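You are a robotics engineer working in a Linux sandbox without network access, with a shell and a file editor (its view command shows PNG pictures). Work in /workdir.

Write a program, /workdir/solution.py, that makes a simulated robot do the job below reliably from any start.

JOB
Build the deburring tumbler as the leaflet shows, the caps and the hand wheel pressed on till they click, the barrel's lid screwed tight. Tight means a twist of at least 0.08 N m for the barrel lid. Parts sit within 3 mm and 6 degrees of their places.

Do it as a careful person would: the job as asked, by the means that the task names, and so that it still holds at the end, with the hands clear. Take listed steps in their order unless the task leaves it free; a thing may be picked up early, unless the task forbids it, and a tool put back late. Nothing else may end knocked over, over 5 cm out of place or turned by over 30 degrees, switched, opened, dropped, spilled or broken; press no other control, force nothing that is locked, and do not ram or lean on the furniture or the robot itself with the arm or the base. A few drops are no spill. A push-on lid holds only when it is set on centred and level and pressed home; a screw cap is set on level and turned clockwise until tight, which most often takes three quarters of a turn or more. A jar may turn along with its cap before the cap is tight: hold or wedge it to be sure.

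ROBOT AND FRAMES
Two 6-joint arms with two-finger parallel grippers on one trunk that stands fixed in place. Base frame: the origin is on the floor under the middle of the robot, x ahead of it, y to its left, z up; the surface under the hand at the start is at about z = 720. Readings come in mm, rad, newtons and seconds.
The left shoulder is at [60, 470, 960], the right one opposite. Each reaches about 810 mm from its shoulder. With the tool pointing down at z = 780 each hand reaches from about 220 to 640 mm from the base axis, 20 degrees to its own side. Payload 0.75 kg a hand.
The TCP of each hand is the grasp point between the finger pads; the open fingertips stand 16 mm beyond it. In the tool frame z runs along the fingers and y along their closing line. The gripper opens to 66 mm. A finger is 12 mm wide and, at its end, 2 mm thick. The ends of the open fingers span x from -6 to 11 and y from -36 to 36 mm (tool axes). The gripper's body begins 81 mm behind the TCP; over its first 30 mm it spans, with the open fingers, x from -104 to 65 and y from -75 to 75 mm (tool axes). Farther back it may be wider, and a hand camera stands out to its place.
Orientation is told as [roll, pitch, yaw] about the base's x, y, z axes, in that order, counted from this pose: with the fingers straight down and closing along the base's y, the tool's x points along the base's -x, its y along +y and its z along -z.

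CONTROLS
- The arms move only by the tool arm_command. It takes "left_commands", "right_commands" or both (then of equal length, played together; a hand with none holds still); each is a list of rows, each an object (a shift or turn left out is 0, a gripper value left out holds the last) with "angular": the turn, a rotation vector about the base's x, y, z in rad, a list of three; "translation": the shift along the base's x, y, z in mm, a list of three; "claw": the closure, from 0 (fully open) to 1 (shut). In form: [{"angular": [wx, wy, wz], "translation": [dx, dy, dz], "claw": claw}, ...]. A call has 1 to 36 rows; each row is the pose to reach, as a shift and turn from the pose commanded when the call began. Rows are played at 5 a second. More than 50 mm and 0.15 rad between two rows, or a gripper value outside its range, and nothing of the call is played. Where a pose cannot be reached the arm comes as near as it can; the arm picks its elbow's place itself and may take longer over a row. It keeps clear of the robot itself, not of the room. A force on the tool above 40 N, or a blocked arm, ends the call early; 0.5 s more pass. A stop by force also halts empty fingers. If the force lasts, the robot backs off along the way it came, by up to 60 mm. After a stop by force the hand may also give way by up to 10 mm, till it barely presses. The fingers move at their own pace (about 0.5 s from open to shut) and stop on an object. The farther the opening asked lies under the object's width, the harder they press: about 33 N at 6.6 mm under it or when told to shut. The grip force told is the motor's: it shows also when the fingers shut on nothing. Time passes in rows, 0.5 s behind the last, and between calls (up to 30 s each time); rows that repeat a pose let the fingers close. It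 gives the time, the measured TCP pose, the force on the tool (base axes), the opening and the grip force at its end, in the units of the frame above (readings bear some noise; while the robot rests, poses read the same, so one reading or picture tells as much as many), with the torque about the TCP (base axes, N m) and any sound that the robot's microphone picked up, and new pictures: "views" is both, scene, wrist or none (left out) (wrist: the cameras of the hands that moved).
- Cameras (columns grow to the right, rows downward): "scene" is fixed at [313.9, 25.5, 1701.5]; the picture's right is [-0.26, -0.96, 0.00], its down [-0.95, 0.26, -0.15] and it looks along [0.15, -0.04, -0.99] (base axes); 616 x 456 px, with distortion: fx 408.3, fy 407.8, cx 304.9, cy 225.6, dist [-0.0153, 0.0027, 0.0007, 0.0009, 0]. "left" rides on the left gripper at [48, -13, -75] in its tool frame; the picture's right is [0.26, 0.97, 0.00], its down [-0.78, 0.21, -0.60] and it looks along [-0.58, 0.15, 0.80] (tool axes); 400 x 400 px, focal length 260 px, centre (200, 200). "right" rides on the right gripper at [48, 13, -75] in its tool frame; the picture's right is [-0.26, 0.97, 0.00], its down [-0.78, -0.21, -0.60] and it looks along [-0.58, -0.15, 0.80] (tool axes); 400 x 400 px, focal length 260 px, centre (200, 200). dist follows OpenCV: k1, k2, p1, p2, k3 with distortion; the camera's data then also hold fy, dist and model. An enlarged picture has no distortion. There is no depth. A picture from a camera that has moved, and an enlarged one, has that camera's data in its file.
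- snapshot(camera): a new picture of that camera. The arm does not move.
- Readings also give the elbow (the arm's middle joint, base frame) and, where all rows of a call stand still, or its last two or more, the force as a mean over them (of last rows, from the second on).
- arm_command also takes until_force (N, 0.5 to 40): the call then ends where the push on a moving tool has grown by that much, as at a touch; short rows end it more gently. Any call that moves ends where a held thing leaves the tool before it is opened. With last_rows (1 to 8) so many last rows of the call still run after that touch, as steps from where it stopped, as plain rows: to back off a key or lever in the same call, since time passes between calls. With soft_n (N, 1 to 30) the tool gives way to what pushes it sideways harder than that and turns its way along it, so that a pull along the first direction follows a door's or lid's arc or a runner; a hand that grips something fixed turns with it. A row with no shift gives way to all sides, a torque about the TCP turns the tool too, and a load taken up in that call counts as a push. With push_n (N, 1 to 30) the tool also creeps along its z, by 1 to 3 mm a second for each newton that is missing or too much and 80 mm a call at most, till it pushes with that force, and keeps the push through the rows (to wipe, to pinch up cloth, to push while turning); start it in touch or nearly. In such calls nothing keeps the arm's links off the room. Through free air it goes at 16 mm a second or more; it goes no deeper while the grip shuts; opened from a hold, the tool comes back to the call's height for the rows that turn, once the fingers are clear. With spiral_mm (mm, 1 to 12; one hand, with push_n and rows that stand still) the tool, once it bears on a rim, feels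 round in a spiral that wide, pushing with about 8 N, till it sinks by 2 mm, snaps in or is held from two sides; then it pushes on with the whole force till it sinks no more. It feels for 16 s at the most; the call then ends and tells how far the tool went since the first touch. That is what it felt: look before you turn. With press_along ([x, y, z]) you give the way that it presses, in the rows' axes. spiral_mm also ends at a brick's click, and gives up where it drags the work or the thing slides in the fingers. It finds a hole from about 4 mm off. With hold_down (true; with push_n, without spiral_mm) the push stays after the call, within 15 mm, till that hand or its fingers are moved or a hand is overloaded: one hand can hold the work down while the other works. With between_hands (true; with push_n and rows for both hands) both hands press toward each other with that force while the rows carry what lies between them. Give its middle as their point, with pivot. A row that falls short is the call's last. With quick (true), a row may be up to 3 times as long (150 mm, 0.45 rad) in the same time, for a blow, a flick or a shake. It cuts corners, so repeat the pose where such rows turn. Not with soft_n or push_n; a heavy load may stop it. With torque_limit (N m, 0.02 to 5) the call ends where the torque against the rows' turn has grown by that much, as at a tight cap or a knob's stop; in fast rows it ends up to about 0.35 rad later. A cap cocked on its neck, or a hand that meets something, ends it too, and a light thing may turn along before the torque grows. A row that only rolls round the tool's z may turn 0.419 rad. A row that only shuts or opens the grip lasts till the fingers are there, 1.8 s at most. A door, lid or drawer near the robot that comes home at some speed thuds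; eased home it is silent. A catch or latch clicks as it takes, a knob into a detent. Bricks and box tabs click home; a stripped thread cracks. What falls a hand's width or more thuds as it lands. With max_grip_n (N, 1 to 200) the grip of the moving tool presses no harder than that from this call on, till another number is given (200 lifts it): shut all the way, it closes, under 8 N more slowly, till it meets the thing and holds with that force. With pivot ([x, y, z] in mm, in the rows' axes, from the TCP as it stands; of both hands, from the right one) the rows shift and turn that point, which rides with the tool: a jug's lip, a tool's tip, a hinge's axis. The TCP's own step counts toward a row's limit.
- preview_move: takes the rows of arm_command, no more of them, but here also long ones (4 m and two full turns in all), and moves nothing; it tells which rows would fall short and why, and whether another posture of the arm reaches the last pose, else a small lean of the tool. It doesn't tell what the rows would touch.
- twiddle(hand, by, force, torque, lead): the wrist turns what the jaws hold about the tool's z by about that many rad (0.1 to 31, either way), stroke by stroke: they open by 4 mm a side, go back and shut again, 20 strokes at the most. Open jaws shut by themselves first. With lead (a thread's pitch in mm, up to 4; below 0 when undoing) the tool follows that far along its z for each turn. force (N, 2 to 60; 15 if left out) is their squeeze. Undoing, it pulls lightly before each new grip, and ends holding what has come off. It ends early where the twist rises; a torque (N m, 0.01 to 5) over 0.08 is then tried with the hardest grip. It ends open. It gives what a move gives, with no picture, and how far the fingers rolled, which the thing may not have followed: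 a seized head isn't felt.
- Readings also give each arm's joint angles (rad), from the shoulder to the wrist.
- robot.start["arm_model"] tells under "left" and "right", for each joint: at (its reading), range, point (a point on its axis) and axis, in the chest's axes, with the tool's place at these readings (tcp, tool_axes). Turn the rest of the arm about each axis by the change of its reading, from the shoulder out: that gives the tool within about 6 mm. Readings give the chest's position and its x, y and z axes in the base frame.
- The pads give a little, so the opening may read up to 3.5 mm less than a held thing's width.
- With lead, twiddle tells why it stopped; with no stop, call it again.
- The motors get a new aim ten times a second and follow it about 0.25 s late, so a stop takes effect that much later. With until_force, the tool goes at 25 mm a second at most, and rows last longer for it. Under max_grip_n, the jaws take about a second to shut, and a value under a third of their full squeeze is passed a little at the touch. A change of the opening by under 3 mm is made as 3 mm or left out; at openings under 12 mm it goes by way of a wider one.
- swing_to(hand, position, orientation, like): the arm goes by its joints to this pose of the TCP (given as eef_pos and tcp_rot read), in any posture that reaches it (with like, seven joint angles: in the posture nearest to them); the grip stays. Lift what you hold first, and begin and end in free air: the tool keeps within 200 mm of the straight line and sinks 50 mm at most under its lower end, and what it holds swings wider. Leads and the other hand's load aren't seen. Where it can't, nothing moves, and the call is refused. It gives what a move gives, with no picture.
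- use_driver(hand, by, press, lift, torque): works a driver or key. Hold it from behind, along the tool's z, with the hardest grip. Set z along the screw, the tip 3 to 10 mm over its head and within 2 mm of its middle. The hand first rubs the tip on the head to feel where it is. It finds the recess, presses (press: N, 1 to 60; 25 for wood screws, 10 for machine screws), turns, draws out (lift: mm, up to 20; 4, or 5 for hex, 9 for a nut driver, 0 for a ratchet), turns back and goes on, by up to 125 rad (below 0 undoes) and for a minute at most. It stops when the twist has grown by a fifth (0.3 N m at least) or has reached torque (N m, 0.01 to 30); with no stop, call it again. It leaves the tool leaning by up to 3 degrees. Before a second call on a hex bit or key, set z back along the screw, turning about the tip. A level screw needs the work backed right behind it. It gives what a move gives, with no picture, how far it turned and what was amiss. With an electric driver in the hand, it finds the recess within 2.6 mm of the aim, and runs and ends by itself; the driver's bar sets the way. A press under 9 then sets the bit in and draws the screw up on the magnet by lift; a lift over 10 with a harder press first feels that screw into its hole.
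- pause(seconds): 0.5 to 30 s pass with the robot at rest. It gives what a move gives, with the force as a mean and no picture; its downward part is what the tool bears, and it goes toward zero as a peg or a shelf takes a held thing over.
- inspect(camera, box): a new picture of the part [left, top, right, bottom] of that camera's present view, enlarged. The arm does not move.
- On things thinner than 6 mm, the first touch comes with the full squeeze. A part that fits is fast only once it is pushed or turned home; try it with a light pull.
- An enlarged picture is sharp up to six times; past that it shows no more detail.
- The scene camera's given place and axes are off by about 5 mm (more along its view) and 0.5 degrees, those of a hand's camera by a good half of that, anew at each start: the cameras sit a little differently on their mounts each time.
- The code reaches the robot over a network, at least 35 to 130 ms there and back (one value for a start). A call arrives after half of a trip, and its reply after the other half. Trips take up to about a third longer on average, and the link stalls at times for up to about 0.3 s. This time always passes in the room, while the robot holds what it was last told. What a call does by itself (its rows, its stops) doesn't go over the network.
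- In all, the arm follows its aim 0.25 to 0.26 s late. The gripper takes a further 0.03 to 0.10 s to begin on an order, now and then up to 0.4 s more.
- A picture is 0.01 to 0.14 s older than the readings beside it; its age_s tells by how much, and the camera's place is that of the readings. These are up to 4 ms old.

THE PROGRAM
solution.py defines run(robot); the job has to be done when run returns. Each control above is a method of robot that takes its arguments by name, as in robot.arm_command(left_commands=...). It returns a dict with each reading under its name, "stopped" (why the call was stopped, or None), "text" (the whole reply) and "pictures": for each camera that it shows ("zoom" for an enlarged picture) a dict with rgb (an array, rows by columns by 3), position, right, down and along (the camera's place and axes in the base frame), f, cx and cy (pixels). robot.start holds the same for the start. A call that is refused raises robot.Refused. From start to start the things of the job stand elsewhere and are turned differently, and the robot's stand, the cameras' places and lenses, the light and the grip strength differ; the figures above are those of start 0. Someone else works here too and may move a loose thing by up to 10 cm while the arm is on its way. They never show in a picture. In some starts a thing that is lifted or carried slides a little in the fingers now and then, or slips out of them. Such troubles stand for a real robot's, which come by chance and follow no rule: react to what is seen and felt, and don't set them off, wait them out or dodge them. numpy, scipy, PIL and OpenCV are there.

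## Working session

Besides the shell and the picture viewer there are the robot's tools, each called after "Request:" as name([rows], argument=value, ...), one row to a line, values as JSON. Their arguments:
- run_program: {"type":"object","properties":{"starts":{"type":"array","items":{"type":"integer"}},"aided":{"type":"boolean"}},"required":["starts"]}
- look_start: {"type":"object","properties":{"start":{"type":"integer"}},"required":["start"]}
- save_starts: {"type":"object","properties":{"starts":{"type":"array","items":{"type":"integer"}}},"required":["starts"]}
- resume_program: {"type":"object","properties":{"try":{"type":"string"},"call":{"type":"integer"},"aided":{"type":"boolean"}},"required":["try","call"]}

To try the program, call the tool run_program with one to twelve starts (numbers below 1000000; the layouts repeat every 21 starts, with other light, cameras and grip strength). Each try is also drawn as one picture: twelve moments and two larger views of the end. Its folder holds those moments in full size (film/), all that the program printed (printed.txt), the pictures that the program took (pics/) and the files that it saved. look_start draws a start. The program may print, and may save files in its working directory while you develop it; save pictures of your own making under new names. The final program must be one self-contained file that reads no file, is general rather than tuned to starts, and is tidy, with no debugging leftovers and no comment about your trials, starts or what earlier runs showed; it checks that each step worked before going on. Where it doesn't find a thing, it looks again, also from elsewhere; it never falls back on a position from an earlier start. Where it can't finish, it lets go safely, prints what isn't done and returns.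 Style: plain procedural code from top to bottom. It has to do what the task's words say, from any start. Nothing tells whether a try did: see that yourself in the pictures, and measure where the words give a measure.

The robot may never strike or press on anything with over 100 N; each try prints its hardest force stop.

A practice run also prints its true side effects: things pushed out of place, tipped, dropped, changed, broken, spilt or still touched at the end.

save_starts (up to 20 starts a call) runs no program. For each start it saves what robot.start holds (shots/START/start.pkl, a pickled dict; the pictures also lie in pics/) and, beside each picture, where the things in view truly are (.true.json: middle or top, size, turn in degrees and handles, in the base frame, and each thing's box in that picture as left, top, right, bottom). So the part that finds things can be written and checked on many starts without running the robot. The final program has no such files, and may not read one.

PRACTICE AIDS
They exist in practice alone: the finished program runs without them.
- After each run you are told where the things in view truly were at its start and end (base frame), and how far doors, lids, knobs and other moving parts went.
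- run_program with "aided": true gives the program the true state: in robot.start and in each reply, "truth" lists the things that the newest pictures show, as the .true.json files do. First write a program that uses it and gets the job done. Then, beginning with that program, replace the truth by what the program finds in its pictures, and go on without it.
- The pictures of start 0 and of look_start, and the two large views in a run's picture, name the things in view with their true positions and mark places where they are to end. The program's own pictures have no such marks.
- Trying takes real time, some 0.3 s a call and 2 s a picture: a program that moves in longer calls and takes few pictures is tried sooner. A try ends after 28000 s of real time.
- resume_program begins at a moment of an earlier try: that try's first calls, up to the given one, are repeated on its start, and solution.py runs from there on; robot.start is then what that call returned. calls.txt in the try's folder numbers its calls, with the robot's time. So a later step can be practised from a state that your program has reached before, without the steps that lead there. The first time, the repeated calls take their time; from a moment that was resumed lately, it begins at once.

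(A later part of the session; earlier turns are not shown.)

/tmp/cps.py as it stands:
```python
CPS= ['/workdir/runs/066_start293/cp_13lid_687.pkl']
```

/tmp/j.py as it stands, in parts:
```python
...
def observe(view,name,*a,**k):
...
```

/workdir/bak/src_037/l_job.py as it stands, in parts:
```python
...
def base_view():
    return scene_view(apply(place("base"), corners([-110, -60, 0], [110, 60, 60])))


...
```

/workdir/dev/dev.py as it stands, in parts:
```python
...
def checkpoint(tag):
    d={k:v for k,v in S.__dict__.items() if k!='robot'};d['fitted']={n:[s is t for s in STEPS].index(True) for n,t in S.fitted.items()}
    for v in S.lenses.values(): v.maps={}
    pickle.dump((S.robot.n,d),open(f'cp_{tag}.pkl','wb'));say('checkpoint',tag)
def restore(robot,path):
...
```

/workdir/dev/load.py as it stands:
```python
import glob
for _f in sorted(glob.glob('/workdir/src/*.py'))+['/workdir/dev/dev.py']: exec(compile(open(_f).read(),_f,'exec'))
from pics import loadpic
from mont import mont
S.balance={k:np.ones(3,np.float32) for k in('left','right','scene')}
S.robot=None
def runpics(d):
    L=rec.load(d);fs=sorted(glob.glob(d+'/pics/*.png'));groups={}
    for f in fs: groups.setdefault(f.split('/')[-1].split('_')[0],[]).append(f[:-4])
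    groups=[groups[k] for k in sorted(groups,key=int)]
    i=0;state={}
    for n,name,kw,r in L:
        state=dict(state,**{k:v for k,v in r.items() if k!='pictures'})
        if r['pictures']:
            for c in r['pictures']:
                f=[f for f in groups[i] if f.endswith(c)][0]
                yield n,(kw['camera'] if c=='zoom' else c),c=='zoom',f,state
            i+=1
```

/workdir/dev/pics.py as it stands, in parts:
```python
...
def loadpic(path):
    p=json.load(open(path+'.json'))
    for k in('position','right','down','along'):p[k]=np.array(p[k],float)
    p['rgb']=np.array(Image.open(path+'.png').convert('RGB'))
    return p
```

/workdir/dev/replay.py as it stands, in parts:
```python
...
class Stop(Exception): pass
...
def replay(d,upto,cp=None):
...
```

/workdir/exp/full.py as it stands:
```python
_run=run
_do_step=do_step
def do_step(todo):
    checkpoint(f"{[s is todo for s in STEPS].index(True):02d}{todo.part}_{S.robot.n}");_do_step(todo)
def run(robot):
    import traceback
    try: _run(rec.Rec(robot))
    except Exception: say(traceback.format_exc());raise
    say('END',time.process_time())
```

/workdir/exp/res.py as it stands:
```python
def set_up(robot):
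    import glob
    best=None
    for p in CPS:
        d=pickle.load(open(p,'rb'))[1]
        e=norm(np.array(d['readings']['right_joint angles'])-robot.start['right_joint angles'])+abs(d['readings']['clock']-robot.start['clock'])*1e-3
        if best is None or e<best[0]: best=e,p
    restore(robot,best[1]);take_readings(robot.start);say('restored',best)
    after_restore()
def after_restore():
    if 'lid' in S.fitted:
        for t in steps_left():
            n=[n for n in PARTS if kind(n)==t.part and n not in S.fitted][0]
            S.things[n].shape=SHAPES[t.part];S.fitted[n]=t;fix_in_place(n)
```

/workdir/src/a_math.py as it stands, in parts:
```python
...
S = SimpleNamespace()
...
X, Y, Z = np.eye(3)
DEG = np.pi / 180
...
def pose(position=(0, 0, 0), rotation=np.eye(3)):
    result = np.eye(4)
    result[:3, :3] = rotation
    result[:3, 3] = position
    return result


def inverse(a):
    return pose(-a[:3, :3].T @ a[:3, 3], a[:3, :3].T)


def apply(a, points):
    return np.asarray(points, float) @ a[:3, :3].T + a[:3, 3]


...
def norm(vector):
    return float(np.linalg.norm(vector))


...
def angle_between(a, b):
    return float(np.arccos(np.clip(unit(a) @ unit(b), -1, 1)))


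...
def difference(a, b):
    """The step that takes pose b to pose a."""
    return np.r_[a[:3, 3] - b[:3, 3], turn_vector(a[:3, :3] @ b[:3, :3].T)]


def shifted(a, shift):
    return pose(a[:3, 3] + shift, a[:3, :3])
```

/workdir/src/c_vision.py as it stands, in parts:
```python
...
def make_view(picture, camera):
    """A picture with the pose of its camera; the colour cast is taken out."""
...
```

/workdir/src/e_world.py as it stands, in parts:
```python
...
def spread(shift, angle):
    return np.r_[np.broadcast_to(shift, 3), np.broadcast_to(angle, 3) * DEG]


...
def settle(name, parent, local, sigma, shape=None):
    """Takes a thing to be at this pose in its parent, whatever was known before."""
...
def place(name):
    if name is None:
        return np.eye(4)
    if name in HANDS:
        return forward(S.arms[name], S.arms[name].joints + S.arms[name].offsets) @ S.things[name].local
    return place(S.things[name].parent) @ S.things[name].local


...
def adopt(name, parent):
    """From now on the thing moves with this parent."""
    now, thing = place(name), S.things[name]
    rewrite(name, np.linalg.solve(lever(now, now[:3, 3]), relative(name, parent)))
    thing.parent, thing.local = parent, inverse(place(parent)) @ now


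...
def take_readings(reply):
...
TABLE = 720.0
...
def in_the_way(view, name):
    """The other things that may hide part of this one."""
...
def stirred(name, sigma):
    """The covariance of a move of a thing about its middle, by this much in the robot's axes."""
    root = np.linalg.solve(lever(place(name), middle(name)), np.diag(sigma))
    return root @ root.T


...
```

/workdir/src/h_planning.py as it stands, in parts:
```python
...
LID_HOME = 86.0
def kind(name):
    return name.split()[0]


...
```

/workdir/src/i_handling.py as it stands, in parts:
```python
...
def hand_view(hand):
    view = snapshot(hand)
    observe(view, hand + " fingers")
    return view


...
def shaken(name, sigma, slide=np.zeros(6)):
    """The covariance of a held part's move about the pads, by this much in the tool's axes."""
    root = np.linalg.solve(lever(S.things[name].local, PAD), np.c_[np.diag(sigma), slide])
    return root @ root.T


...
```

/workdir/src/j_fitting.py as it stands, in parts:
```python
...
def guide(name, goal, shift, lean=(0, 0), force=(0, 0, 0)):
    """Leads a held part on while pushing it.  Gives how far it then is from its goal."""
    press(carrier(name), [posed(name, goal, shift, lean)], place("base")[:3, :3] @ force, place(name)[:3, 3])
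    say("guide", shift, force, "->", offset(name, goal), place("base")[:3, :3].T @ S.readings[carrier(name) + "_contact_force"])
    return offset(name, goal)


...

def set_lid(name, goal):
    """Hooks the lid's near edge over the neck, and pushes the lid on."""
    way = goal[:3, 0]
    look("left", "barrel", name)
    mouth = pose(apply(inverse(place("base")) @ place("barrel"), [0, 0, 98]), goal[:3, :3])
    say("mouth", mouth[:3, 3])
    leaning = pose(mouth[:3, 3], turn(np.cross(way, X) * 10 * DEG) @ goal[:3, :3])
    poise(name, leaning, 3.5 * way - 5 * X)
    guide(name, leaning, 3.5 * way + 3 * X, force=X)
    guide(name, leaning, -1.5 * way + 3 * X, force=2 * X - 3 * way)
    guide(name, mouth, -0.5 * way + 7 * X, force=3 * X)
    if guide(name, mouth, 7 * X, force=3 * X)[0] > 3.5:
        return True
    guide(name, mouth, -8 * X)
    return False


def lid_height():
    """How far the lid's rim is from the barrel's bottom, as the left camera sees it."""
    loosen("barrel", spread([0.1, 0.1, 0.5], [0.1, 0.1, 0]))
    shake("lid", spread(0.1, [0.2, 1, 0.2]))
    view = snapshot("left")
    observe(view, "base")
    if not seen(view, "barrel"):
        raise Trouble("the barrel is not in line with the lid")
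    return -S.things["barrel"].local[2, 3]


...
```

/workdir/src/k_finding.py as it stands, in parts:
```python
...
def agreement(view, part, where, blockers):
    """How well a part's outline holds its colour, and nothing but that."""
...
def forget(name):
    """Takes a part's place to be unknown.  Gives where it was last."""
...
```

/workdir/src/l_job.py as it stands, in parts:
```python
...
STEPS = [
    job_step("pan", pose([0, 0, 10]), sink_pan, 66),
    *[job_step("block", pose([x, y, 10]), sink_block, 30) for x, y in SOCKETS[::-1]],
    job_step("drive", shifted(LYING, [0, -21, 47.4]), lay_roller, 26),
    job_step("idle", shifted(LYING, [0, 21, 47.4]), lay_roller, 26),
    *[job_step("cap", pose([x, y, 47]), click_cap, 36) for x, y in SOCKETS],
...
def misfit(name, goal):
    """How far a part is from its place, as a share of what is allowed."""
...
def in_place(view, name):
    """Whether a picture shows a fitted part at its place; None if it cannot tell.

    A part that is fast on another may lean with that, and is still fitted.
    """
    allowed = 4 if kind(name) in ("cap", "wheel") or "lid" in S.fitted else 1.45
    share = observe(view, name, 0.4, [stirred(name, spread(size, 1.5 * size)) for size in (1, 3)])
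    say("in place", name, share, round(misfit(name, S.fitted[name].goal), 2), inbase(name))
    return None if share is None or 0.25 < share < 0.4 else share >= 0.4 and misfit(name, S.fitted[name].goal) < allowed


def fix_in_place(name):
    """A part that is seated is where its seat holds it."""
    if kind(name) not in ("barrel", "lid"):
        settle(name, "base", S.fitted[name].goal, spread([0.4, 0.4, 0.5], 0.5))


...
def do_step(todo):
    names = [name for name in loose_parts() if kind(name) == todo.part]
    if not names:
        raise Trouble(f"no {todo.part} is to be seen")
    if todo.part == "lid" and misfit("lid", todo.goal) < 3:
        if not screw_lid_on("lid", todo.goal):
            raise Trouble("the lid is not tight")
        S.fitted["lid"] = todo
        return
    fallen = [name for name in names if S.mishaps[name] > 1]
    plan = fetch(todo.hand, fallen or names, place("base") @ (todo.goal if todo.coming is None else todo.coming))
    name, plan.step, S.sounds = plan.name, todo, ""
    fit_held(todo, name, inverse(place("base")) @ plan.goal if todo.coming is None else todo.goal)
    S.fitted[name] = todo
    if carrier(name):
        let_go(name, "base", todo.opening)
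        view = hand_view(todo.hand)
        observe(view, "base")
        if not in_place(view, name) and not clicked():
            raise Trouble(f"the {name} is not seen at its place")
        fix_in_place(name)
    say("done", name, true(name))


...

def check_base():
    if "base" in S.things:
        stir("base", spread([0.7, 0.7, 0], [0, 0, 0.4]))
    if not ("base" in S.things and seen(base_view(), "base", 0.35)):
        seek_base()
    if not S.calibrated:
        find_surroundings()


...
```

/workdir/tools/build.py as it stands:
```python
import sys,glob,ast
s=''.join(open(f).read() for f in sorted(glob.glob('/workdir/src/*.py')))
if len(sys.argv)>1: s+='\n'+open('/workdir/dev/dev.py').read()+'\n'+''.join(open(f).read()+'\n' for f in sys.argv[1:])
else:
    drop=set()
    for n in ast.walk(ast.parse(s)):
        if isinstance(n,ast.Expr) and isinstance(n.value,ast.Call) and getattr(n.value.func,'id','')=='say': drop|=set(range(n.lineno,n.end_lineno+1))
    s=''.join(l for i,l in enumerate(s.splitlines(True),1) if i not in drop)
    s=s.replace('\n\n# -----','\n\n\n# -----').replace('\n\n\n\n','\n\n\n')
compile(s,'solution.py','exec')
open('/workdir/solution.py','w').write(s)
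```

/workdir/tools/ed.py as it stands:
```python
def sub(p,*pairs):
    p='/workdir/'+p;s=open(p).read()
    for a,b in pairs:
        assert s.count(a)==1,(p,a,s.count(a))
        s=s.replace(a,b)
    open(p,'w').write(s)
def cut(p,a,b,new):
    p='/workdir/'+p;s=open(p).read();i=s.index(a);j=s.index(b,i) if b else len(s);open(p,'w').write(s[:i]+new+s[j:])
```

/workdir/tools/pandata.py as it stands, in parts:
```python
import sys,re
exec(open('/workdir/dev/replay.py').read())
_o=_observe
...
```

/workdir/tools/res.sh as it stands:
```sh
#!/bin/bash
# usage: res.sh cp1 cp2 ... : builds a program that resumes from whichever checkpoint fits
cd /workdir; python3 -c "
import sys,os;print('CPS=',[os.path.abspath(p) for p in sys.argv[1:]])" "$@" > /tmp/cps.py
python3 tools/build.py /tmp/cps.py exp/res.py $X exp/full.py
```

View /workdir/v/a.jpg

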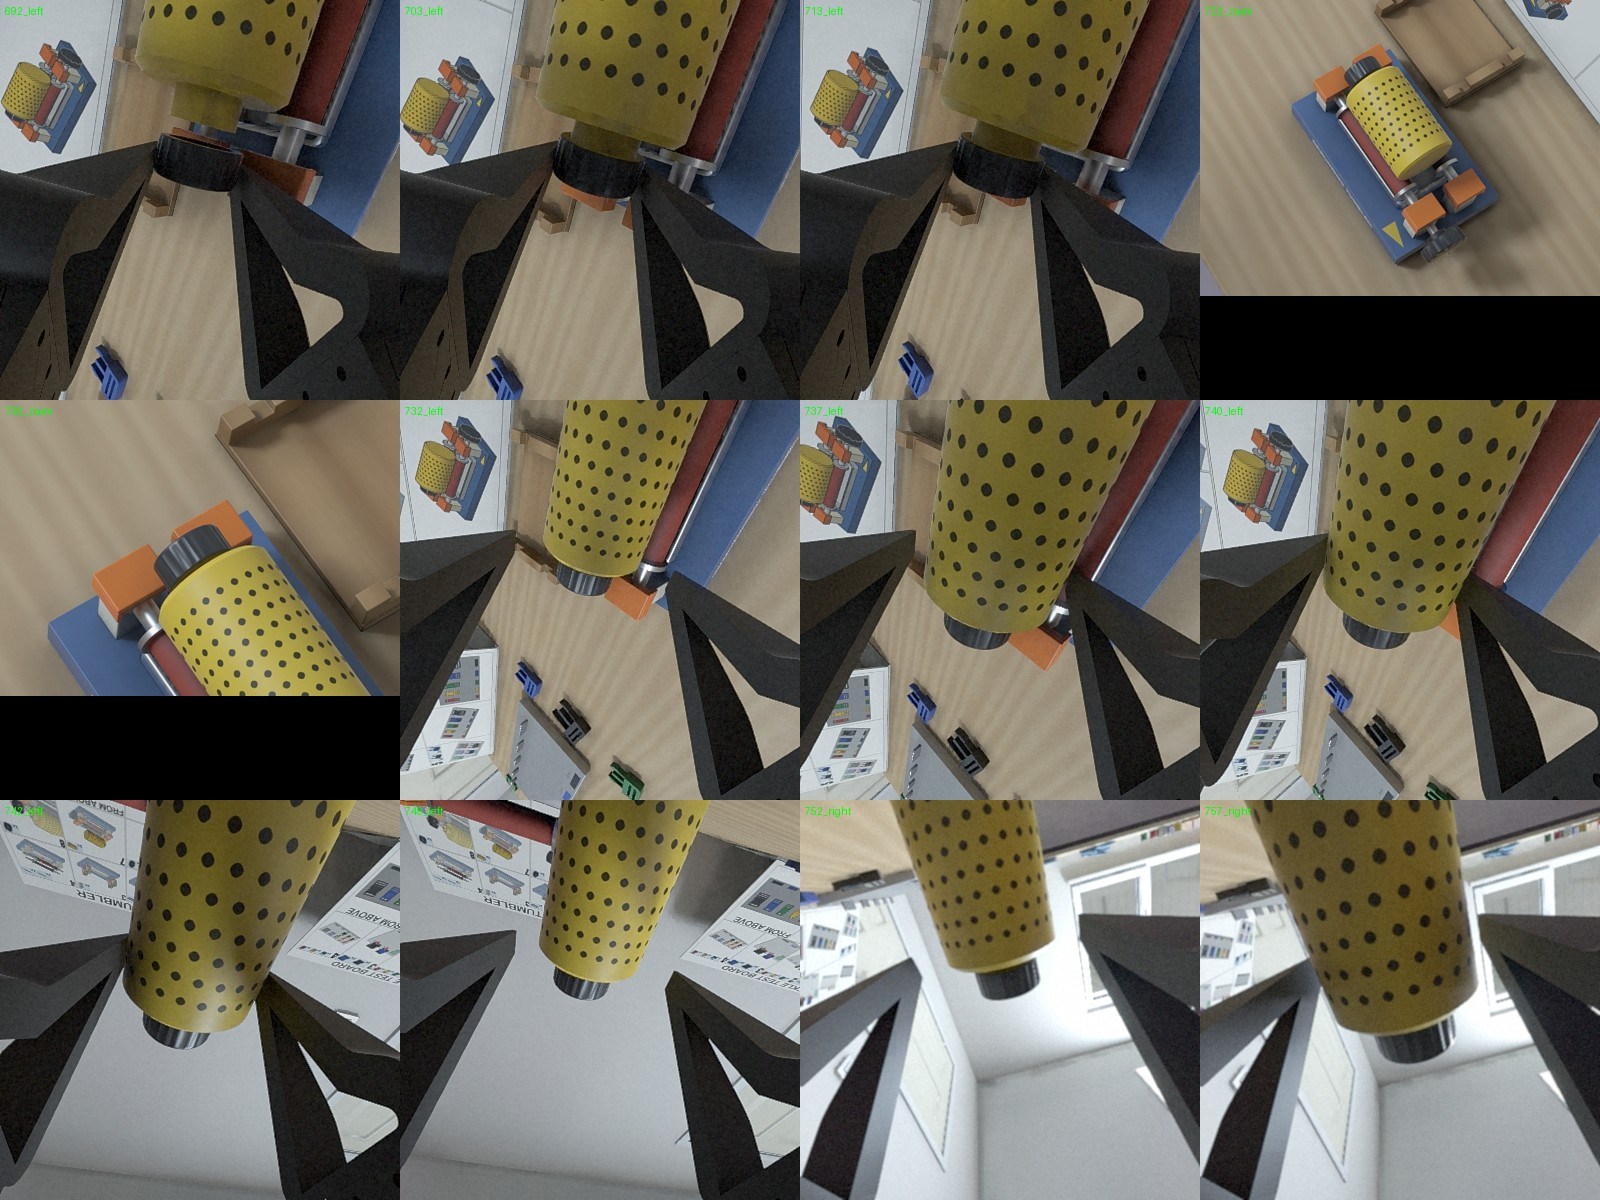

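```bash
cd /workdir && python3 - <<'E'
from PIL import Image,ImageDraw
n=['776_right','779_left','780_zoom','784_left','790_left','793_left','796_left','798_left','805_right','808_left','817_zoom','827_zoom']
W=Image.new('RGB',(1600,1200))
for i,k in enumerate(n):
    im=Image.open(f'runs/072_start316/pics/{k}.png').convert('RGB');im.thumbnail((400,400));im=im.point(lambda v:255*(v/255)**.7);ImageDraw.Draw(im).text((5,5),k,fill=(0,255,0));W.paste(im,(i%4*400,i//4*400))
W.save('v/a.jpg',quality=90)
E
grep -n "def observe" -A48 src/e_world.py; grep -n "def seen" -A12 src/e_world.py
```

```text
189:def observe(view, name, least=0.4, upsets=(np.zeros((6, 6)),)):
190-    """Fits a thing in a picture and learns from it.  Gives the share of its edges found, None if out of sight.
191-
192-    The upsets are covariances of how the thing may have moved since it was last seen, the likeliest first.
193-    """
194-    view.place = place(view.camera + " camera")
195-    thing, now, slope = S.things[name], place(name), relative(name, view.camera + " camera")
196-    ray = middle(name) - view.place[:3, 3]
197-    errors = np.c_[np.diag(spread(0.08, 0.06 + 3 / thing.shape.radius)), np.r_[ray * 0.12 / thing.shape.radius, 0, 0, 0]]
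198-    errors = lever(pose(middle(name)), now[:3, 3]) @ errors
199-    floor, own, blockers = errors @ errors.T, lever(now, now[:3, 3]), in_the_way(view, name)
200-    fits = []
201-    for rank, upset in enumerate(upsets):
202-        prior = slope @ S.covariance @ slope.T + floor + own @ upset @ own.T
203-        step, evidence, share, length = match(view, thing.shape, now, prior, blockers)
204-        if length >= 15:
205-            fits.append((share - 0.06 * rank, share, step, evidence, prior, upset))
206-        elif rank == 0:
207-            return None
208-        if share > 0.88:
209-            break
210-    _, share, step, evidence, prior, upset = max(fits, key=lambda fit: fit[0])
211-    if share >= least:
212-        S.covariance[thing.slot, thing.slot] += upset
213-        soften = np.linalg.inv(np.eye(6) + evidence @ floor)
214-        learn(slope, soften @ evidence, soften @ (evidence + np.linalg.inv(prior)) @ step)
215-    return share
216-
217-
218-def seen(view, name, least=0.45, upsets=(np.zeros((6, 6)),)):
219-    return (observe(view, name, least, upsets) or 0) >= least
220-
221-
222-def stirred(name, sigma):
223-    """The covariance of a move of a thing about its middle, by this much in the robot's axes."""
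224-    root = np.linalg.solve(lever(place(name), middle(name)), np.diag(sigma))
225-    return root @ root.T
226-
227-
228-def stir(name, sigma):
229-    S.covariance[S.things[name].slot, S.things[name].slot] += stirred(name, sigma)
218:def seen(view, name, least=0.45, upsets=(np.zeros((6, 6)),)):
219-    return (observe(view, name, least, upsets) or 0) >= least
220-
221-
222-def stirred(name, sigma):
223-    """The covariance of a move of a thing about its middle, by this much in the robot's axes."""
224-    root = np.linalg.solve(lever(place(name), middle(name)), np.diag(sigma))
225-    return root @ root.T
226-
227-
228-def stir(name, sigma):
229-    S.covariance[S.things[name].slot, S.things[name].slot] += stirred(name, sigma)
```

View /workdir/v/a.jpg

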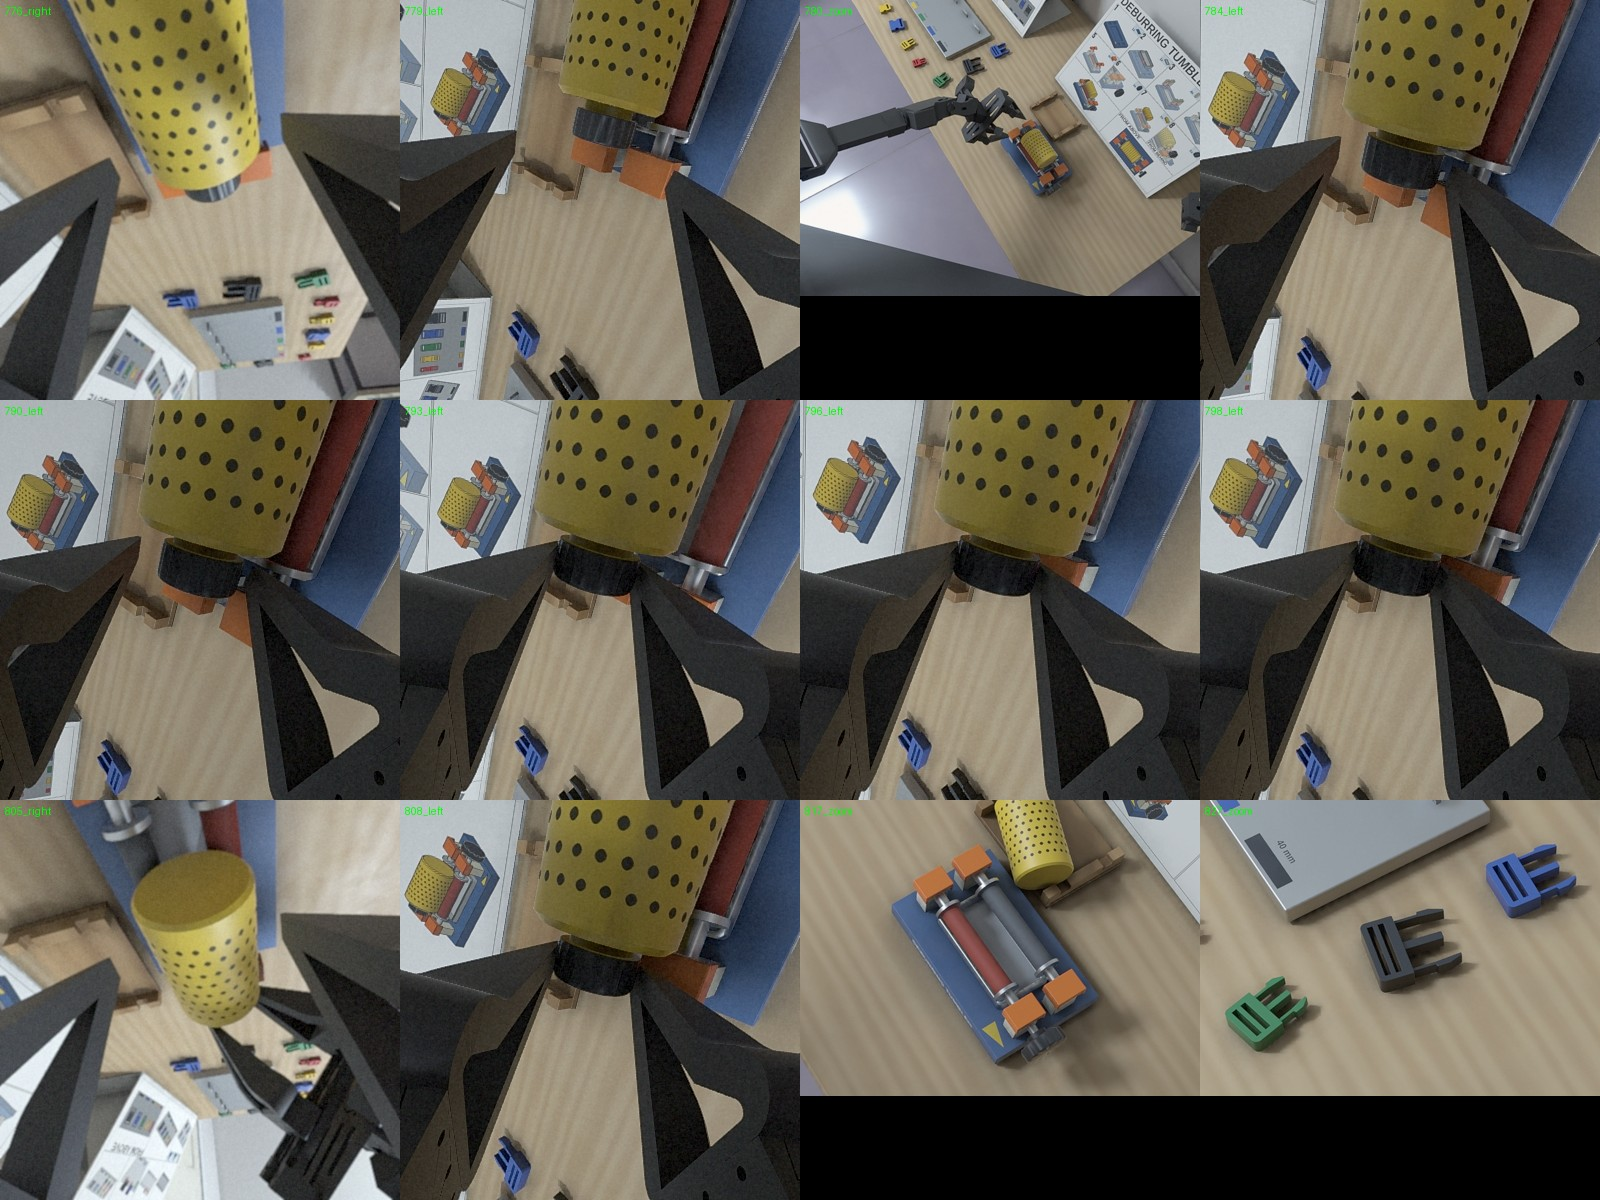

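```bash
cd /workdir && awk '/mouth/{f=1} f{print; n++} n>34{exit}' runs/066_start293/dev.txt | grep -v "obs left 259 base" | sed 's/ sd .*//; s/TRUE.*yaw/yaw/' | cut -c1-170; echo; awk '/mouth/{f=1} f{print; n++} n>15{exit}' runs/066_start294/dev.txt | grep -v "obs left 259 base" | sed 's/ sd .*//; s/TRUE.*yaw/yaw/' | cut -c1-170
```

```text
[656] mouth [-57.11   0.51  78.79]
[657] guide [-5.   -2.47  2.47] (0, 0, 0) -> [-3.92 -2.28  1.67] [-0.61 17.68 -7.69]
[660] poise [-5.   -2.83  1.98]
[661] guide [ 3.   -2.47  2.47] [1. 0. 0.] -> [ 1.93 -1.17  3.57] [-2.52  4.11 -0.7 ]
[662] guide [ 3.    1.06 -1.06] [ 2.    2.12 -2.12] -> [ 3.55  0.89 -0.08] [ -1.84 -13.22   6.4 ]
[663] guide [ 7.    0.35 -0.35] [3. 0. 0.] -> [8.24 0.78 0.58] [-2.69 -1.4   2.3 ]
[664] guide [7. 0. 0.] [3. 0. 0.] -> [ 7.79 -1.12  0.62] [-2.77 -1.61 -4.  ]
[667]   obs left 259 barrel 0.92 [-1.44  0.33 -0.69  0.01 -0.04 -0.94]
[667] height 90.83132528266756 [-1.93 -1.77  0.83]
[670] held [-1.    0.25  1.19] yaw -30.0 tilt 90 base [491.0, -110.0, 730.0] -135.0
[673] twist 0.06298449693143783
[674] twist 0.07115875048158686
[675] twist 0.09245359977165431
[677]   obs left 259 barrel 0.19 [ 0.  0.  0. -0.  0.  0.]
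[677] TROUBLE the barrel is not in line with the lid
[685]   obs scene 2161 base 0.81 [ 0.19 -0.11 -0.16  0.03  0.04 -0.02]
[686]   obs scene 2161 barrel 0.95 [-0.21  1.75 -0.74  0.   -0.09 -0.18]
[686] in place barrel 0.9523430532494809 1.08 [ 40.83  -0.55  79.65   0.4  -89.8   -0.4 ]
[686]   obs scene 2161 wheel 0.9 [-0.16  1.11 -0.36 -0.25  0.24 -0.22]
[686] in place wheel 0.904252410745761 0.38 [ 90.34 -21.86  46.96   0.16  89.66  -0.16]
[686]   obs scene 2161 cap 1 0.88 [-0.5   0.67 -0.62  2.05  2.95 -0.63]
[686] in place cap 1 0.8753394287328159 0.6 [ 71.87 -21.83  46.41  -3.54  -0.62  -0.63]
[686]   obs scene 2161 cap 4 0.85 [ 0.28 -0.14  0.14 -0.09 -0.06 -0.09]
[686] in place cap 4 0.8474599159828772 0.11 [71.9  21.3  47.12  0.11 -0.02 -0.09]
[686]   obs scene 2161 cap 3 0.99 [-0.22  0.96 -0.41  2.62  2.75  0.24]
[686] in place cap 3 0.9869135588693618 0.63 [-72.52 -21.83  46.6   -3.79  -0.07   0.24]
[686]   obs scene 2161 cap 2 0.98 [ 0.2  -0.22  0.11 -0.14  0.04  0.07]
[686] in place cap 2 0.9799974897235207 0.1 [-71.99  21.29  47.1    0.07  -0.12   0.07]
[687]   obs scene 2671 lid 0.87 [-0.67  0.32 -0.02  0.03 -0.13 -0.  ]
[687] survey [('lid', '[-48.86  -0.49  80.69  35.63 -84.42 -35.52]')]
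[687] checkpoint 13lid_687
[689]   obs left 259 lid 0.85 [-0.69  0.66 -0.88  0.02  0.04  0.03]
[699]   obs left 259 lid 0.9 [-0.59 -0.68 -1.39 -0.07  0.04 -0.16]

[638] mouth [-55.35   0.24  78.92]
[639] guide [-5.   -2.47  2.47] (0, 0, 0) -> [-4.81 -1.13  1.72] [-0.9  18.46 -6.6 ]
[644] poise [-6.16 -2.5   2.72]
[645] guide [ 3.   -2.47  2.47] [1. 0. 0.] -> [ 2.16 -1.5   3.74] [-0.53  4.67  2.9 ]
[646] guide [ 3.    1.06 -1.06] [ 2.    2.12 -2.12] -> [ 3.96  1.59 -0.32] [ -1.54 -14.84   6.3 ]
[647] guide [ 7.    0.35 -0.35] [3. 0. 0.] -> [8.69 0.73 0.68] [ -1.11 -13.71   4.2 ]
[648] guide [7. 0. 0.] [3. 0. 0.] -> [ 8.73 -0.38  0.13] [-3.57 20.33 -7.6 ]
[651]   obs left 259 barrel 0.82 [ 0.69 -0.05 -1.22  0.31 -0.31  0.11]
[651] height 89.67103969016749 [-0.81 -1.57  0.87]
[652] held [-0.7  -2.04  1.43] yaw -46.0 tilt 90 base [491.0, -110.0, 730.0] -135.0
[655] twist 0.1300325083897884
[656] twist 0.12498191960271779
[657] twist 0.1455239200197468
[659]   obs left 259 barrel 0.83 [ 0.61 -0.19 -0.65  0.23 -0.23  0.29]
```

```bash
cd /workdir && python3 - <<'E'
from PIL import Image,ImageDraw
fs=['066_start294/o0651.jpg','066_start293/o0667.jpg','066_start293/o0677.jpg','066_start293/o0656.jpg','072_start316/pics/703_left.png','072_start316/pics/713_left.png']
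W=Image.new('RGB',(1500,1000))
for i,k in enumerate(fs):
    im=Image.open('runs/'+k).convert('RGB');s=im.size[0]/400
    im=im.crop([int(v*s) for v in(100,0,330,230)]).resize((500,500),Image.BICUBIC)
    if 'png' in k: im=im.point(lambda v:255*(v/255)**.6)
    ImageDraw.Draw(im).text((5,5),k,fill=(0,255,0));W.paste(im,(i%3*500,i//3*500))
W.save('v/a.jpg',quality=90)
E
```

```text
(no output)
```

View /workdir/v/a.jpg

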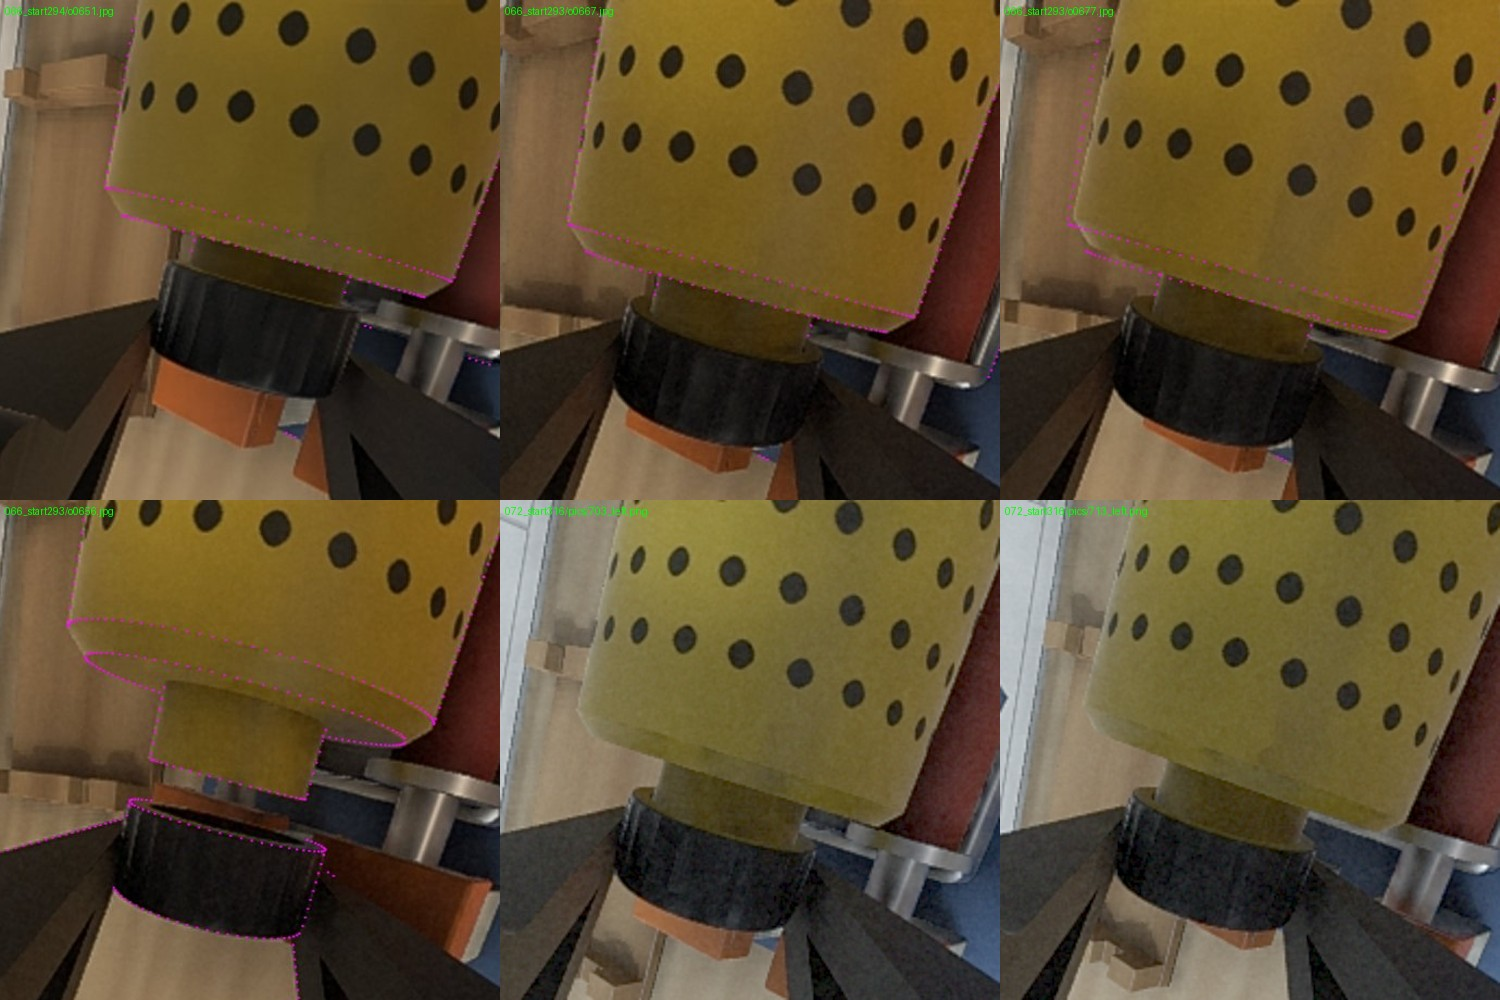

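```bash
cd /workdir && cat > tools/lidskew.py <<'E'
exec(open('/workdir/dev/replay.py').read())
cv2.setNumThreads(1)
def tighten():
    before=S.things['lid'].local.copy()
    while S.robot.byn[S.robot.n+1][0]!='snapshot': S.robot.n+=1;take_readings(S.robot.byn[S.robot.n][2])
    view=hand_view('left');observe(view,'base')
    sb=observe(view,'barrel',0.4,[stirred('barrel',spread(s,s)) for s in(1.5,4)])
    sl=observe(view,'lid',0.4,[shaken('lid',spread([1,0.1,1],[.2,8,.2]))])
    rel=inverse(place('barrel'))@place('lid');inh=difference(S.things['lid'].local,before)
    ax=place('left')[:3,:3].T@np.cross(place('barrel')[:3,2],place('lid')[:3,2])/DEG
    print(D.split('/')[-1],'shares',round(sb or 0,2),round(sl or 0,2),'lid in barrel',rel[:3,3].round(1),'skew',ax.round(1),'in hand',fmt(inh),flush=True);raise Stop()
for D in sys.argv[1:]:
    cp=sorted(glob.glob(D+'/cp_13lid*'),key=lambda p:int(p.split('_')[-1][:-4]))
    try: replay(D,10**6,cp[0].split('/')[-1])
    except Exception as e: print(D,'ERR',repr(e)[:80])
E
(OMP_NUM_THREADS=1 timeout 550 python3 tools/lidskew.py /workdir/runs/064_start* > /tmp/a0.txt 2>&1 &); OMP_NUM_THREADS=1 timeout 550 python3 tools/lidskew.py /workdir/runs/066_start* > /tmp/a1.txt 2>&1; sleep 15; cat /tmp/a0.txt /tmp/a1.txt | grep -v "^\[" | cut -c1-170
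```

```text
064_start273 shares 0.89 0.94 lid in barrel [ 0.  -0.  89.2] skew [ 0.1  2.1 -0.3] in hand [ 0.03  0.01  0.13 -0.01  0.88  0.02]
/workdir/runs/064_start274 ERR Trouble('the lid is not where it was')
064_start275 shares 0.85 0.83 lid in barrel [ 1.5 -0.9 89. ] skew [ 0.   2.8 -0.1] in hand [ 0.29 -0.01  0.22  0.02  2.12 -0.08]
064_start276 shares 0.9 0.89 lid in barrel [ 0.8 -0.7 89.7] skew [-0.1  0.   0.2] in hand [-0.22 -0.02  0.16  0.03 -0.67 -0.06]
064_start277 shares 0.8 0.88 lid in barrel [ 1.  -0.3 89.5] skew [-0.   0.9  0.1] in hand [-0.1   0.   -0.07  0.01  1.42 -0.04]
064_start278 shares 0.91 0.94 lid in barrel [ 1.5 -1.  89.4] skew [ 0.   0.9 -0.1] in hand [-0.17  0.02 -0.16  0.01  1.78 -0.03]
064_start279 shares 0.86 0.89 lid in barrel [ 0.3 -0.3 89.4] skew [ 0.2  1.7 -0.5] in hand [ 0.02  0.02  0.15  0.    1.51 -0.01]
/workdir/runs/064_start280 ERR Trouble('the lid is not where it was')
064_start281 shares 0.9 0.83 lid in barrel [ 1.1 -0.2 89.4] skew [ 0.1  2.1 -0.2] in hand [ 0.26  0.02 -0.21 -0.01  1.79  0.02]
064_start282 shares 0.85 0.93 lid in barrel [ 1.  -0.3 89.2] skew [ 0.1  2.2 -0.3] in hand [ 0.12 -0.    0.23  0.    2.53 -0.  ]
064_start283 shares 0.83 0.84 lid in barrel [ 1.7 -1.2 88.9] skew [ 0.1  2.6 -0.4] in hand [ 0.34  0.02  0.1   0.02  2.52 -0.06]
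064_start284 shares 0.88 0.77 lid in barrel [ 0.7 -0.2 89.3] skew [ 0.   1.7 -0.1] in hand [-0.07  0.01 -0.01  0.01  0.86 -0.05]
066_start285 shares 0.81 0.91 lid in barrel [ 1.8 -1.2 89.3] skew [-0.   1.9  0.1] in hand [ 0.32  0.03 -0.09  0.02  1.77 -0.07]
066_start286 shares 0.82 0.89 lid in barrel [ 1.2 -0.7 89.1] skew [ 0.1  2.3 -0.2] in hand [-0.03 -0.   -0.05  0.    1.21 -0.02]
066_start287 shares 0.74 0.92 lid in barrel [ 0.7 -0.6 89.1] skew [ 0.2  2.  -0.6] in hand [ 0.27  0.03  0.37 -0.    1.91  0.01]
066_start288 shares 0.84 0.95 lid in barrel [ 1.2 -0.9 89.5] skew [ 0.1  1.3 -0.3] in hand [ 0.21  0.03  0.09 -0.    1.57  0.01]
066_start289 shares 0.88 0.96 lid in barrel [ 0.7 -0.8 88.9] skew [ 0.1  2.  -0.2] in hand [ 0.17  0.02  0.29  0.01  1.75 -0.05]
066_start290 shares 0.8 0.84 lid in barrel [ 1.8 -1.  89.1] skew [ 0.1  2.5 -0.3] in hand [ 0.37  0.03 -0.09  0.    2.58  0.  ]
066_start291 shares 0.73 0.86 lid in barrel [ 1.2 -0.5 89.4] skew [ 0.   1.5 -0. ] in hand [ 0.25  0.   -0.09  0.01  1.63 -0.03]
066_start292 shares 0.87 0.86 lid in barrel [ 1.2 -1.  89.4] skew [ 0.1  0.8 -0.4] in hand [ 0.02  0.01  0.    0.    0.67 -0.01]
066_start293 shares 0.94 0.93 lid in barrel [ 1.3 -1.  90.8] skew [ 0.2  5.8 -1. ] in hand [ 0.18  0.02 -0.81 -0.    6.32  0.02]
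066_start294 shares 0.8 0.97 lid in barrel [ 0.4 -0.3 89.5] skew [ 0.1  1.  -0.3] in hand [-0.02 -0.01  0.18 -0.01  0.56  0.02]
066_start295 shares 0.66 0.91 lid in barrel [ 2.  -1.3 89.6] skew [ 0.1  1.2 -0.2] in hand [ 0.05  0.03  0.5   0.    1.19 -0.01]
/workdir/runs/066_start296 ERR Trouble('the lid is no longer where it was')
```

```bash
cd /workdir && grep -n "^def agreement" -A16 src/*.py | cut -d- -f3- ; grep -n "^def adopt" -A14 src/e_world.py; grep -n "^def loosen" -A6 src/e_world.py; cat > /tmp/g.py <<'E'
exec(open('/workdir/dev/replay.py').read())
r=SimpleNamespace(n=0);restore(r,'/workdir/runs/066_start293/cp_13lid_687.pkl');forget('lid')
for k in('817_zoom','722_zoom'):
    restore(r,'/workdir/runs/066_start293/cp_13lid_687.pkl');forget('lid')
    v=make_view(loadpic('/workdir/runs/072_start316/pics/'+k),'scene')
    S.balance['scene']=np.ones(3,np.float32)
    settle('scene camera','table',shifted(v.place,-TABLE*Z),spread([5,5,10],.5))
    observe(v,'base');observe(v,'base')
    for n in('barrel','wheel','cap 1','pan'):
        fix_in_place(n);x=in_place(v,n);print(k,n,x,agreement(v,kind(n),place(n),in_the_way(v,n)))
E
python3 /tmp/g.py 2>&1 | grep -v "obs " | cut -c1-170
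```

```text
src/k_finding.py:152:def agreement(view, part, where, blockers):
    """How well a part's outline holds its colour, and nothing but that."""
    shape, tint = SHAPES[part], KINDS[part][0]
    colour = likeness(view, tint) if part != "drive" else np.maximum(likeness(view, tint), likeness(view, "grey"))
    inside = outline(view, shape, where)
    around = grown(inside, 3 * view.focal / norm(where[:3, 3] - view.place[:3, 3]) + 1) - inside
    clear = sum((outline(view, *blocker) for blocker in blockers), 0 * inside) == 0
    return float(colour[(inside > 0) & clear].sum() / (((inside > 0) & clear).sum() + 1)
                 - colour[(around > 0) & clear].sum() / (((around > 0) & clear).sum() + 1))


def blotches(view, part, blockers):
    """Middle, direction, area and length of each patch of a part's colour that lies outside the blockers."""
    taken = grown(sum(outline(view, *blocker) for blocker in blockers), 2)
    mask = ((likeness(view, KINDS[part][0]) > 0.4) & (taken == 0)).astype(np.uint8)
    result = []
    for points, area in patches(view, cv2.morphologyEx(mask, cv2.MORPH_CLOSE, np.ones((3, 3))), 20):
89:def adopt(name, parent):
90-    """From now on the thing moves with this parent."""
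91-    now, thing = place(name), S.things[name]
92-    rewrite(name, np.linalg.solve(lever(now, now[:3, 3]), relative(name, parent)))
93-    thing.parent, thing.local = parent, inverse(place(parent)) @ now
94-
95-
96-def relabel(name, change):
97-    """Gives a thing other axes, as its symmetry allows."""
98-    thing = S.things[name]
99-    rows = np.zeros((6, len(S.covariance)))
100-    rows[:, thing.slot] = np.linalg.inv(lever(change, np.zeros(3)))
101-    rewrite(name, rows)
102-    thing.local = thing.local @ change
103-
28:def loosen(name, sigma):
29-    slot = S.things[name].slot
30-    S.covariance[slot, slot] += np.diag(np.square(sigma))
31-
32-
33-def place(name):
34-    if name is None:
[687] in place barrel 0.31693535476202794 1.08 [ 40.84  -0.52  79.68   0.45 -89.8   -0.43]
817_zoom barrel None 0.0
[687] in place wheel 0.8606690591205884 0.24 [ 90.99 -21.8   47.35  -0.51  91.14   0.49]
817_zoom wheel True 0.6725783546691756
[687] in place cap 1 0.8363352219944629 0.16 [ 71.63 -21.36  46.95  -0.58  -0.16   0.05]
817_zoom cap 1 True 0.0
[687] in place pan None 0.0 [ 0.  0. 10.  0.  0.  0.]
817_zoom pan None 0.0
[687] in place barrel 0.7927129530089371 1.58 [ 39.99  -1.74  80.61   0.11 -89.63  -0.81]
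722_zoom barrel False 0.0
[687] in place wheel 0.8716478366390037 0.46 [ 91.31 -22.41  47.18  -0.53  91.47   0.48]
722_zoom wheel True 0.6852798309158684
[687] in place cap 1 0.804415406299518 0.21 [ 71.69 -21.54  46.89  -0.33  -0.25  -0.05]
722_zoom cap 1 True 0.0
[687] in place pan None 0.0 [ 0. -0. 10.  0.  0.  0.]
722_zoom pan None 0.0
```

```bash
cd /workdir && python3 - <<'E'
exec(open('/workdir/tools/ed.py').read())
sub('src/l_job.py',
('''    return None if share is None or 0.25 < share < 0.4 else share >= 0.4 and misfit(name, S.fitted[name].goal) < allowed
''','''    if share is None or 0.25 < share < 0.4 and name != "barrel":
        return None
    return share >= 0.4 and misfit(name, S.fitted[name].goal) < allowed
'''),
('''    if todo.part == "lid" and misfit("lid", todo.goal) < 3:
''','''    if todo.part == "lid" and lid_on_neck():
'''),
('''    check_base()
    view = base_view()
    for name in list''','''    check_base()
    if lid_on_neck():
        adopt("lid", "barrel")
    view = base_view()
    for name in list'''))
sub('src/j_fitting.py',
('''def set_lid(name, goal):''','''def lid_on_neck():
    return all(name in S.things and S.things[name].shape for name in ("barrel", "lid")) \\
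        and norm(place("lid")[:3, 3] - apply(place("barrel"), Z * LID_HOME)) < 10


def lid_skew():
    """The angle between the lid and the neck, as the left camera sees it."""
    view = hand_view("left")
    observe(view, "base")
    observe(view, "barrel", 0.4, [stirred("barrel", spread(size, size)) for size in (1.5, 4)])
    observe(view, "lid", 0.4, [shaken("lid", spread([1, 0.1, 1], [0.2, 8, 0.2]))])
    say("skew", angle_between(place("lid")[:3, 2], place("barrel")[:3, 2]) / DEG, (inverse(place("barrel")) @ place("lid"))[:3, 3])
    return angle_between(place("lid")[:3, 2], place("barrel")[:3, 2])


def set_lid(name, goal):'''))
E
cat > /tmp/cp.py <<'E'
exec(open('/workdir/dev/replay.py').read())
def finish_lid():
    os.chdir('/workdir/runs/066_start293');checkpoint('x_set');os.chdir('/workdir');print(S.robot.n);raise Stop()
replay('/workdir/runs/066_start293',10**6,'cp_13lid_610.pkl')
E
python3 /tmp/cp.py | tail -n 3
cat > exp/skew.py <<'E'
def after_restore():
    todo=STEPS[-1];goal=todo.goal;way=goal[:3,0]
    mouth=pose(apply(inverse(place("base"))@place("barrel"),[0,0,98]),goal[:3,:3])
    for k in range(3):
        if lid_skew()<4*DEG: break
        guide('lid',mouth,7*X,force=3*X)
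    lid_skew()
    say('tilt',np.degrees(angle_between(place('left')[:3,2],X@place('base')[:3,:3].T)))
    try: say('finish',finish_lid());S.fitted['lid']=todo
    except Trouble as t: say('TROUBLE',t)
E
X=exp/skew.py tools/res.sh runs/066_start293/cp_x_set.pkl
```

```text
664
```

Request:
resume_program(try="066_start293", call=664, aided=true)

```text
start 293: the program crashed; ended at 836 s after 0 calls; force stops 0; side effects: barrel is still touched; barrel lid is still touched; picture: runs/073_start293/film.png
truly, at the start (base frame, mm): chip pan middle [402.0, 3.0, 730.0], turned -133.0 degrees; bearing block middle [603.0, 25.0, 743.0], turned -144.0 degrees; bearing block middle [561.0, 128.0, 743.0], turned -144.0 degrees; bearing block middle [524.0, 111.0, 743.0], turned -132.0 degrees; bearing block middle [549.0, 40.0, 743.0], turned -145.0 degrees; drive roller middle [583.0, -188.0, 740.0], turned 143.0 degrees; idle roller middle [629.0, -210.0, 740.0], turned 143.0 degrees; tumbler barrel middle [717.0, -89.0, 769.0], turned 20.0 degrees; bearing cap middle [250.0, -208.0, 726.0], turned -165.0 degrees; bearing cap middle [351.0, -85.0, 726.0], turned -137.0 degrees; bearing cap middle [280.0, -147.0, 726.0], turned -127.0 degrees; bearing cap middle [348.0, -228.0, 726.0], turned -138.0 degrees; hand wheel middle [421.0, -219.0, 729.0], turned 54.0 degrees; barrel lid middle [364.0, -288.0, 727.0], turned 80.0 degrees; leaflet middle [675.0, -361.0, 853.0], turned -135.0 degrees; tumbler base middle [491.0, -110.0, 730.0], turned -135.0 degrees
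truly, at the end (base frame, mm): chip pan middle [491.0, -108.0, 740.0], turned -135.0 degrees; bearing block middle [527.0, -43.0, 753.0], turned -135.0 degrees; bearing block middle [456.0, -175.0, 753.0], turned -135.0 degrees; bearing block middle [557.0, -74.0, 753.0], turned -135.0 degrees; bearing block middle [426.0, -145.0, 753.0], turned -135.0 degrees; drive roller middle [470.0, -101.0, 767.0], turned 135.0 degrees; idle roller middle [507.0, -125.0, 767.0], turned -45.0 degrees; tumbler barrel middle [496.0, -105.0, 798.0], turned -45.0 degrees; bearing cap middle [527.0, -43.0, 773.0], turned 45.0 degrees; bearing cap middle [456.0, -175.0, 773.0], turned -135.0 degrees; bearing cap middle [426.0, -145.0, 773.0], turned -135.0 degrees; bearing cap middle [557.0, -74.0, 773.0], turned -135.0 degrees; hand wheel middle [407.0, -165.0, 767.0], turned 135.0 degrees; barrel lid middle [532.0, -69.0, 798.0], turned 128.0 degrees; tumbler base middle [491.0, -110.0, 730.0], turned -135.0 degrees; roller rest middle [609.0, -195.0, 731.0], turned -127.0 degrees
Traceback (most recent call last):
  File "solution.py", line 2669, in run
    try: _run(rec.Rec(robot))
         ~~~~^^^^^^^^^^^^^^^^
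  File "solution.py", line 2519, in run
    set_up(robot)
    ~~~~~~^^^^^^^
  File "solution.py", line 2641, in set_up
    d=pickle.load(open(p,'rb'))[1]
      ~~~~~~~~~~~^^^^^^^^^^^^^^

During handling of the above exception, another exception occurred:

Traceback (most recent call last):
  File "solution.py", line 2670, in run
    except Exception: say(traceback.format_exc());raise
                      ~~~^^^^^^^^^^^^^^^^^^^^^^^^
  File "solution.py", line 2549, in say
    def say(*a): print(f'[{getattr(S.robot,"n",0)}]',*a,file=LOG,flush=True)
                                   ^^^^^^^
AttributeError: 'types.SimpleNamespace' object has no attribute 'robot'
```

```bash
cd /workdir && sed -i "s/    os.chdir('\/workdir\/runs\/066_start293');/    S.carried['left'].step=None;os.chdir('\/workdir\/runs\/066_start293');/" /tmp/cp.py && python3 /tmp/cp.py | tail -n 1 && X=exp/skew.py tools/res.sh runs/066_start293/cp_x_set.pkl
```

```text
664
```

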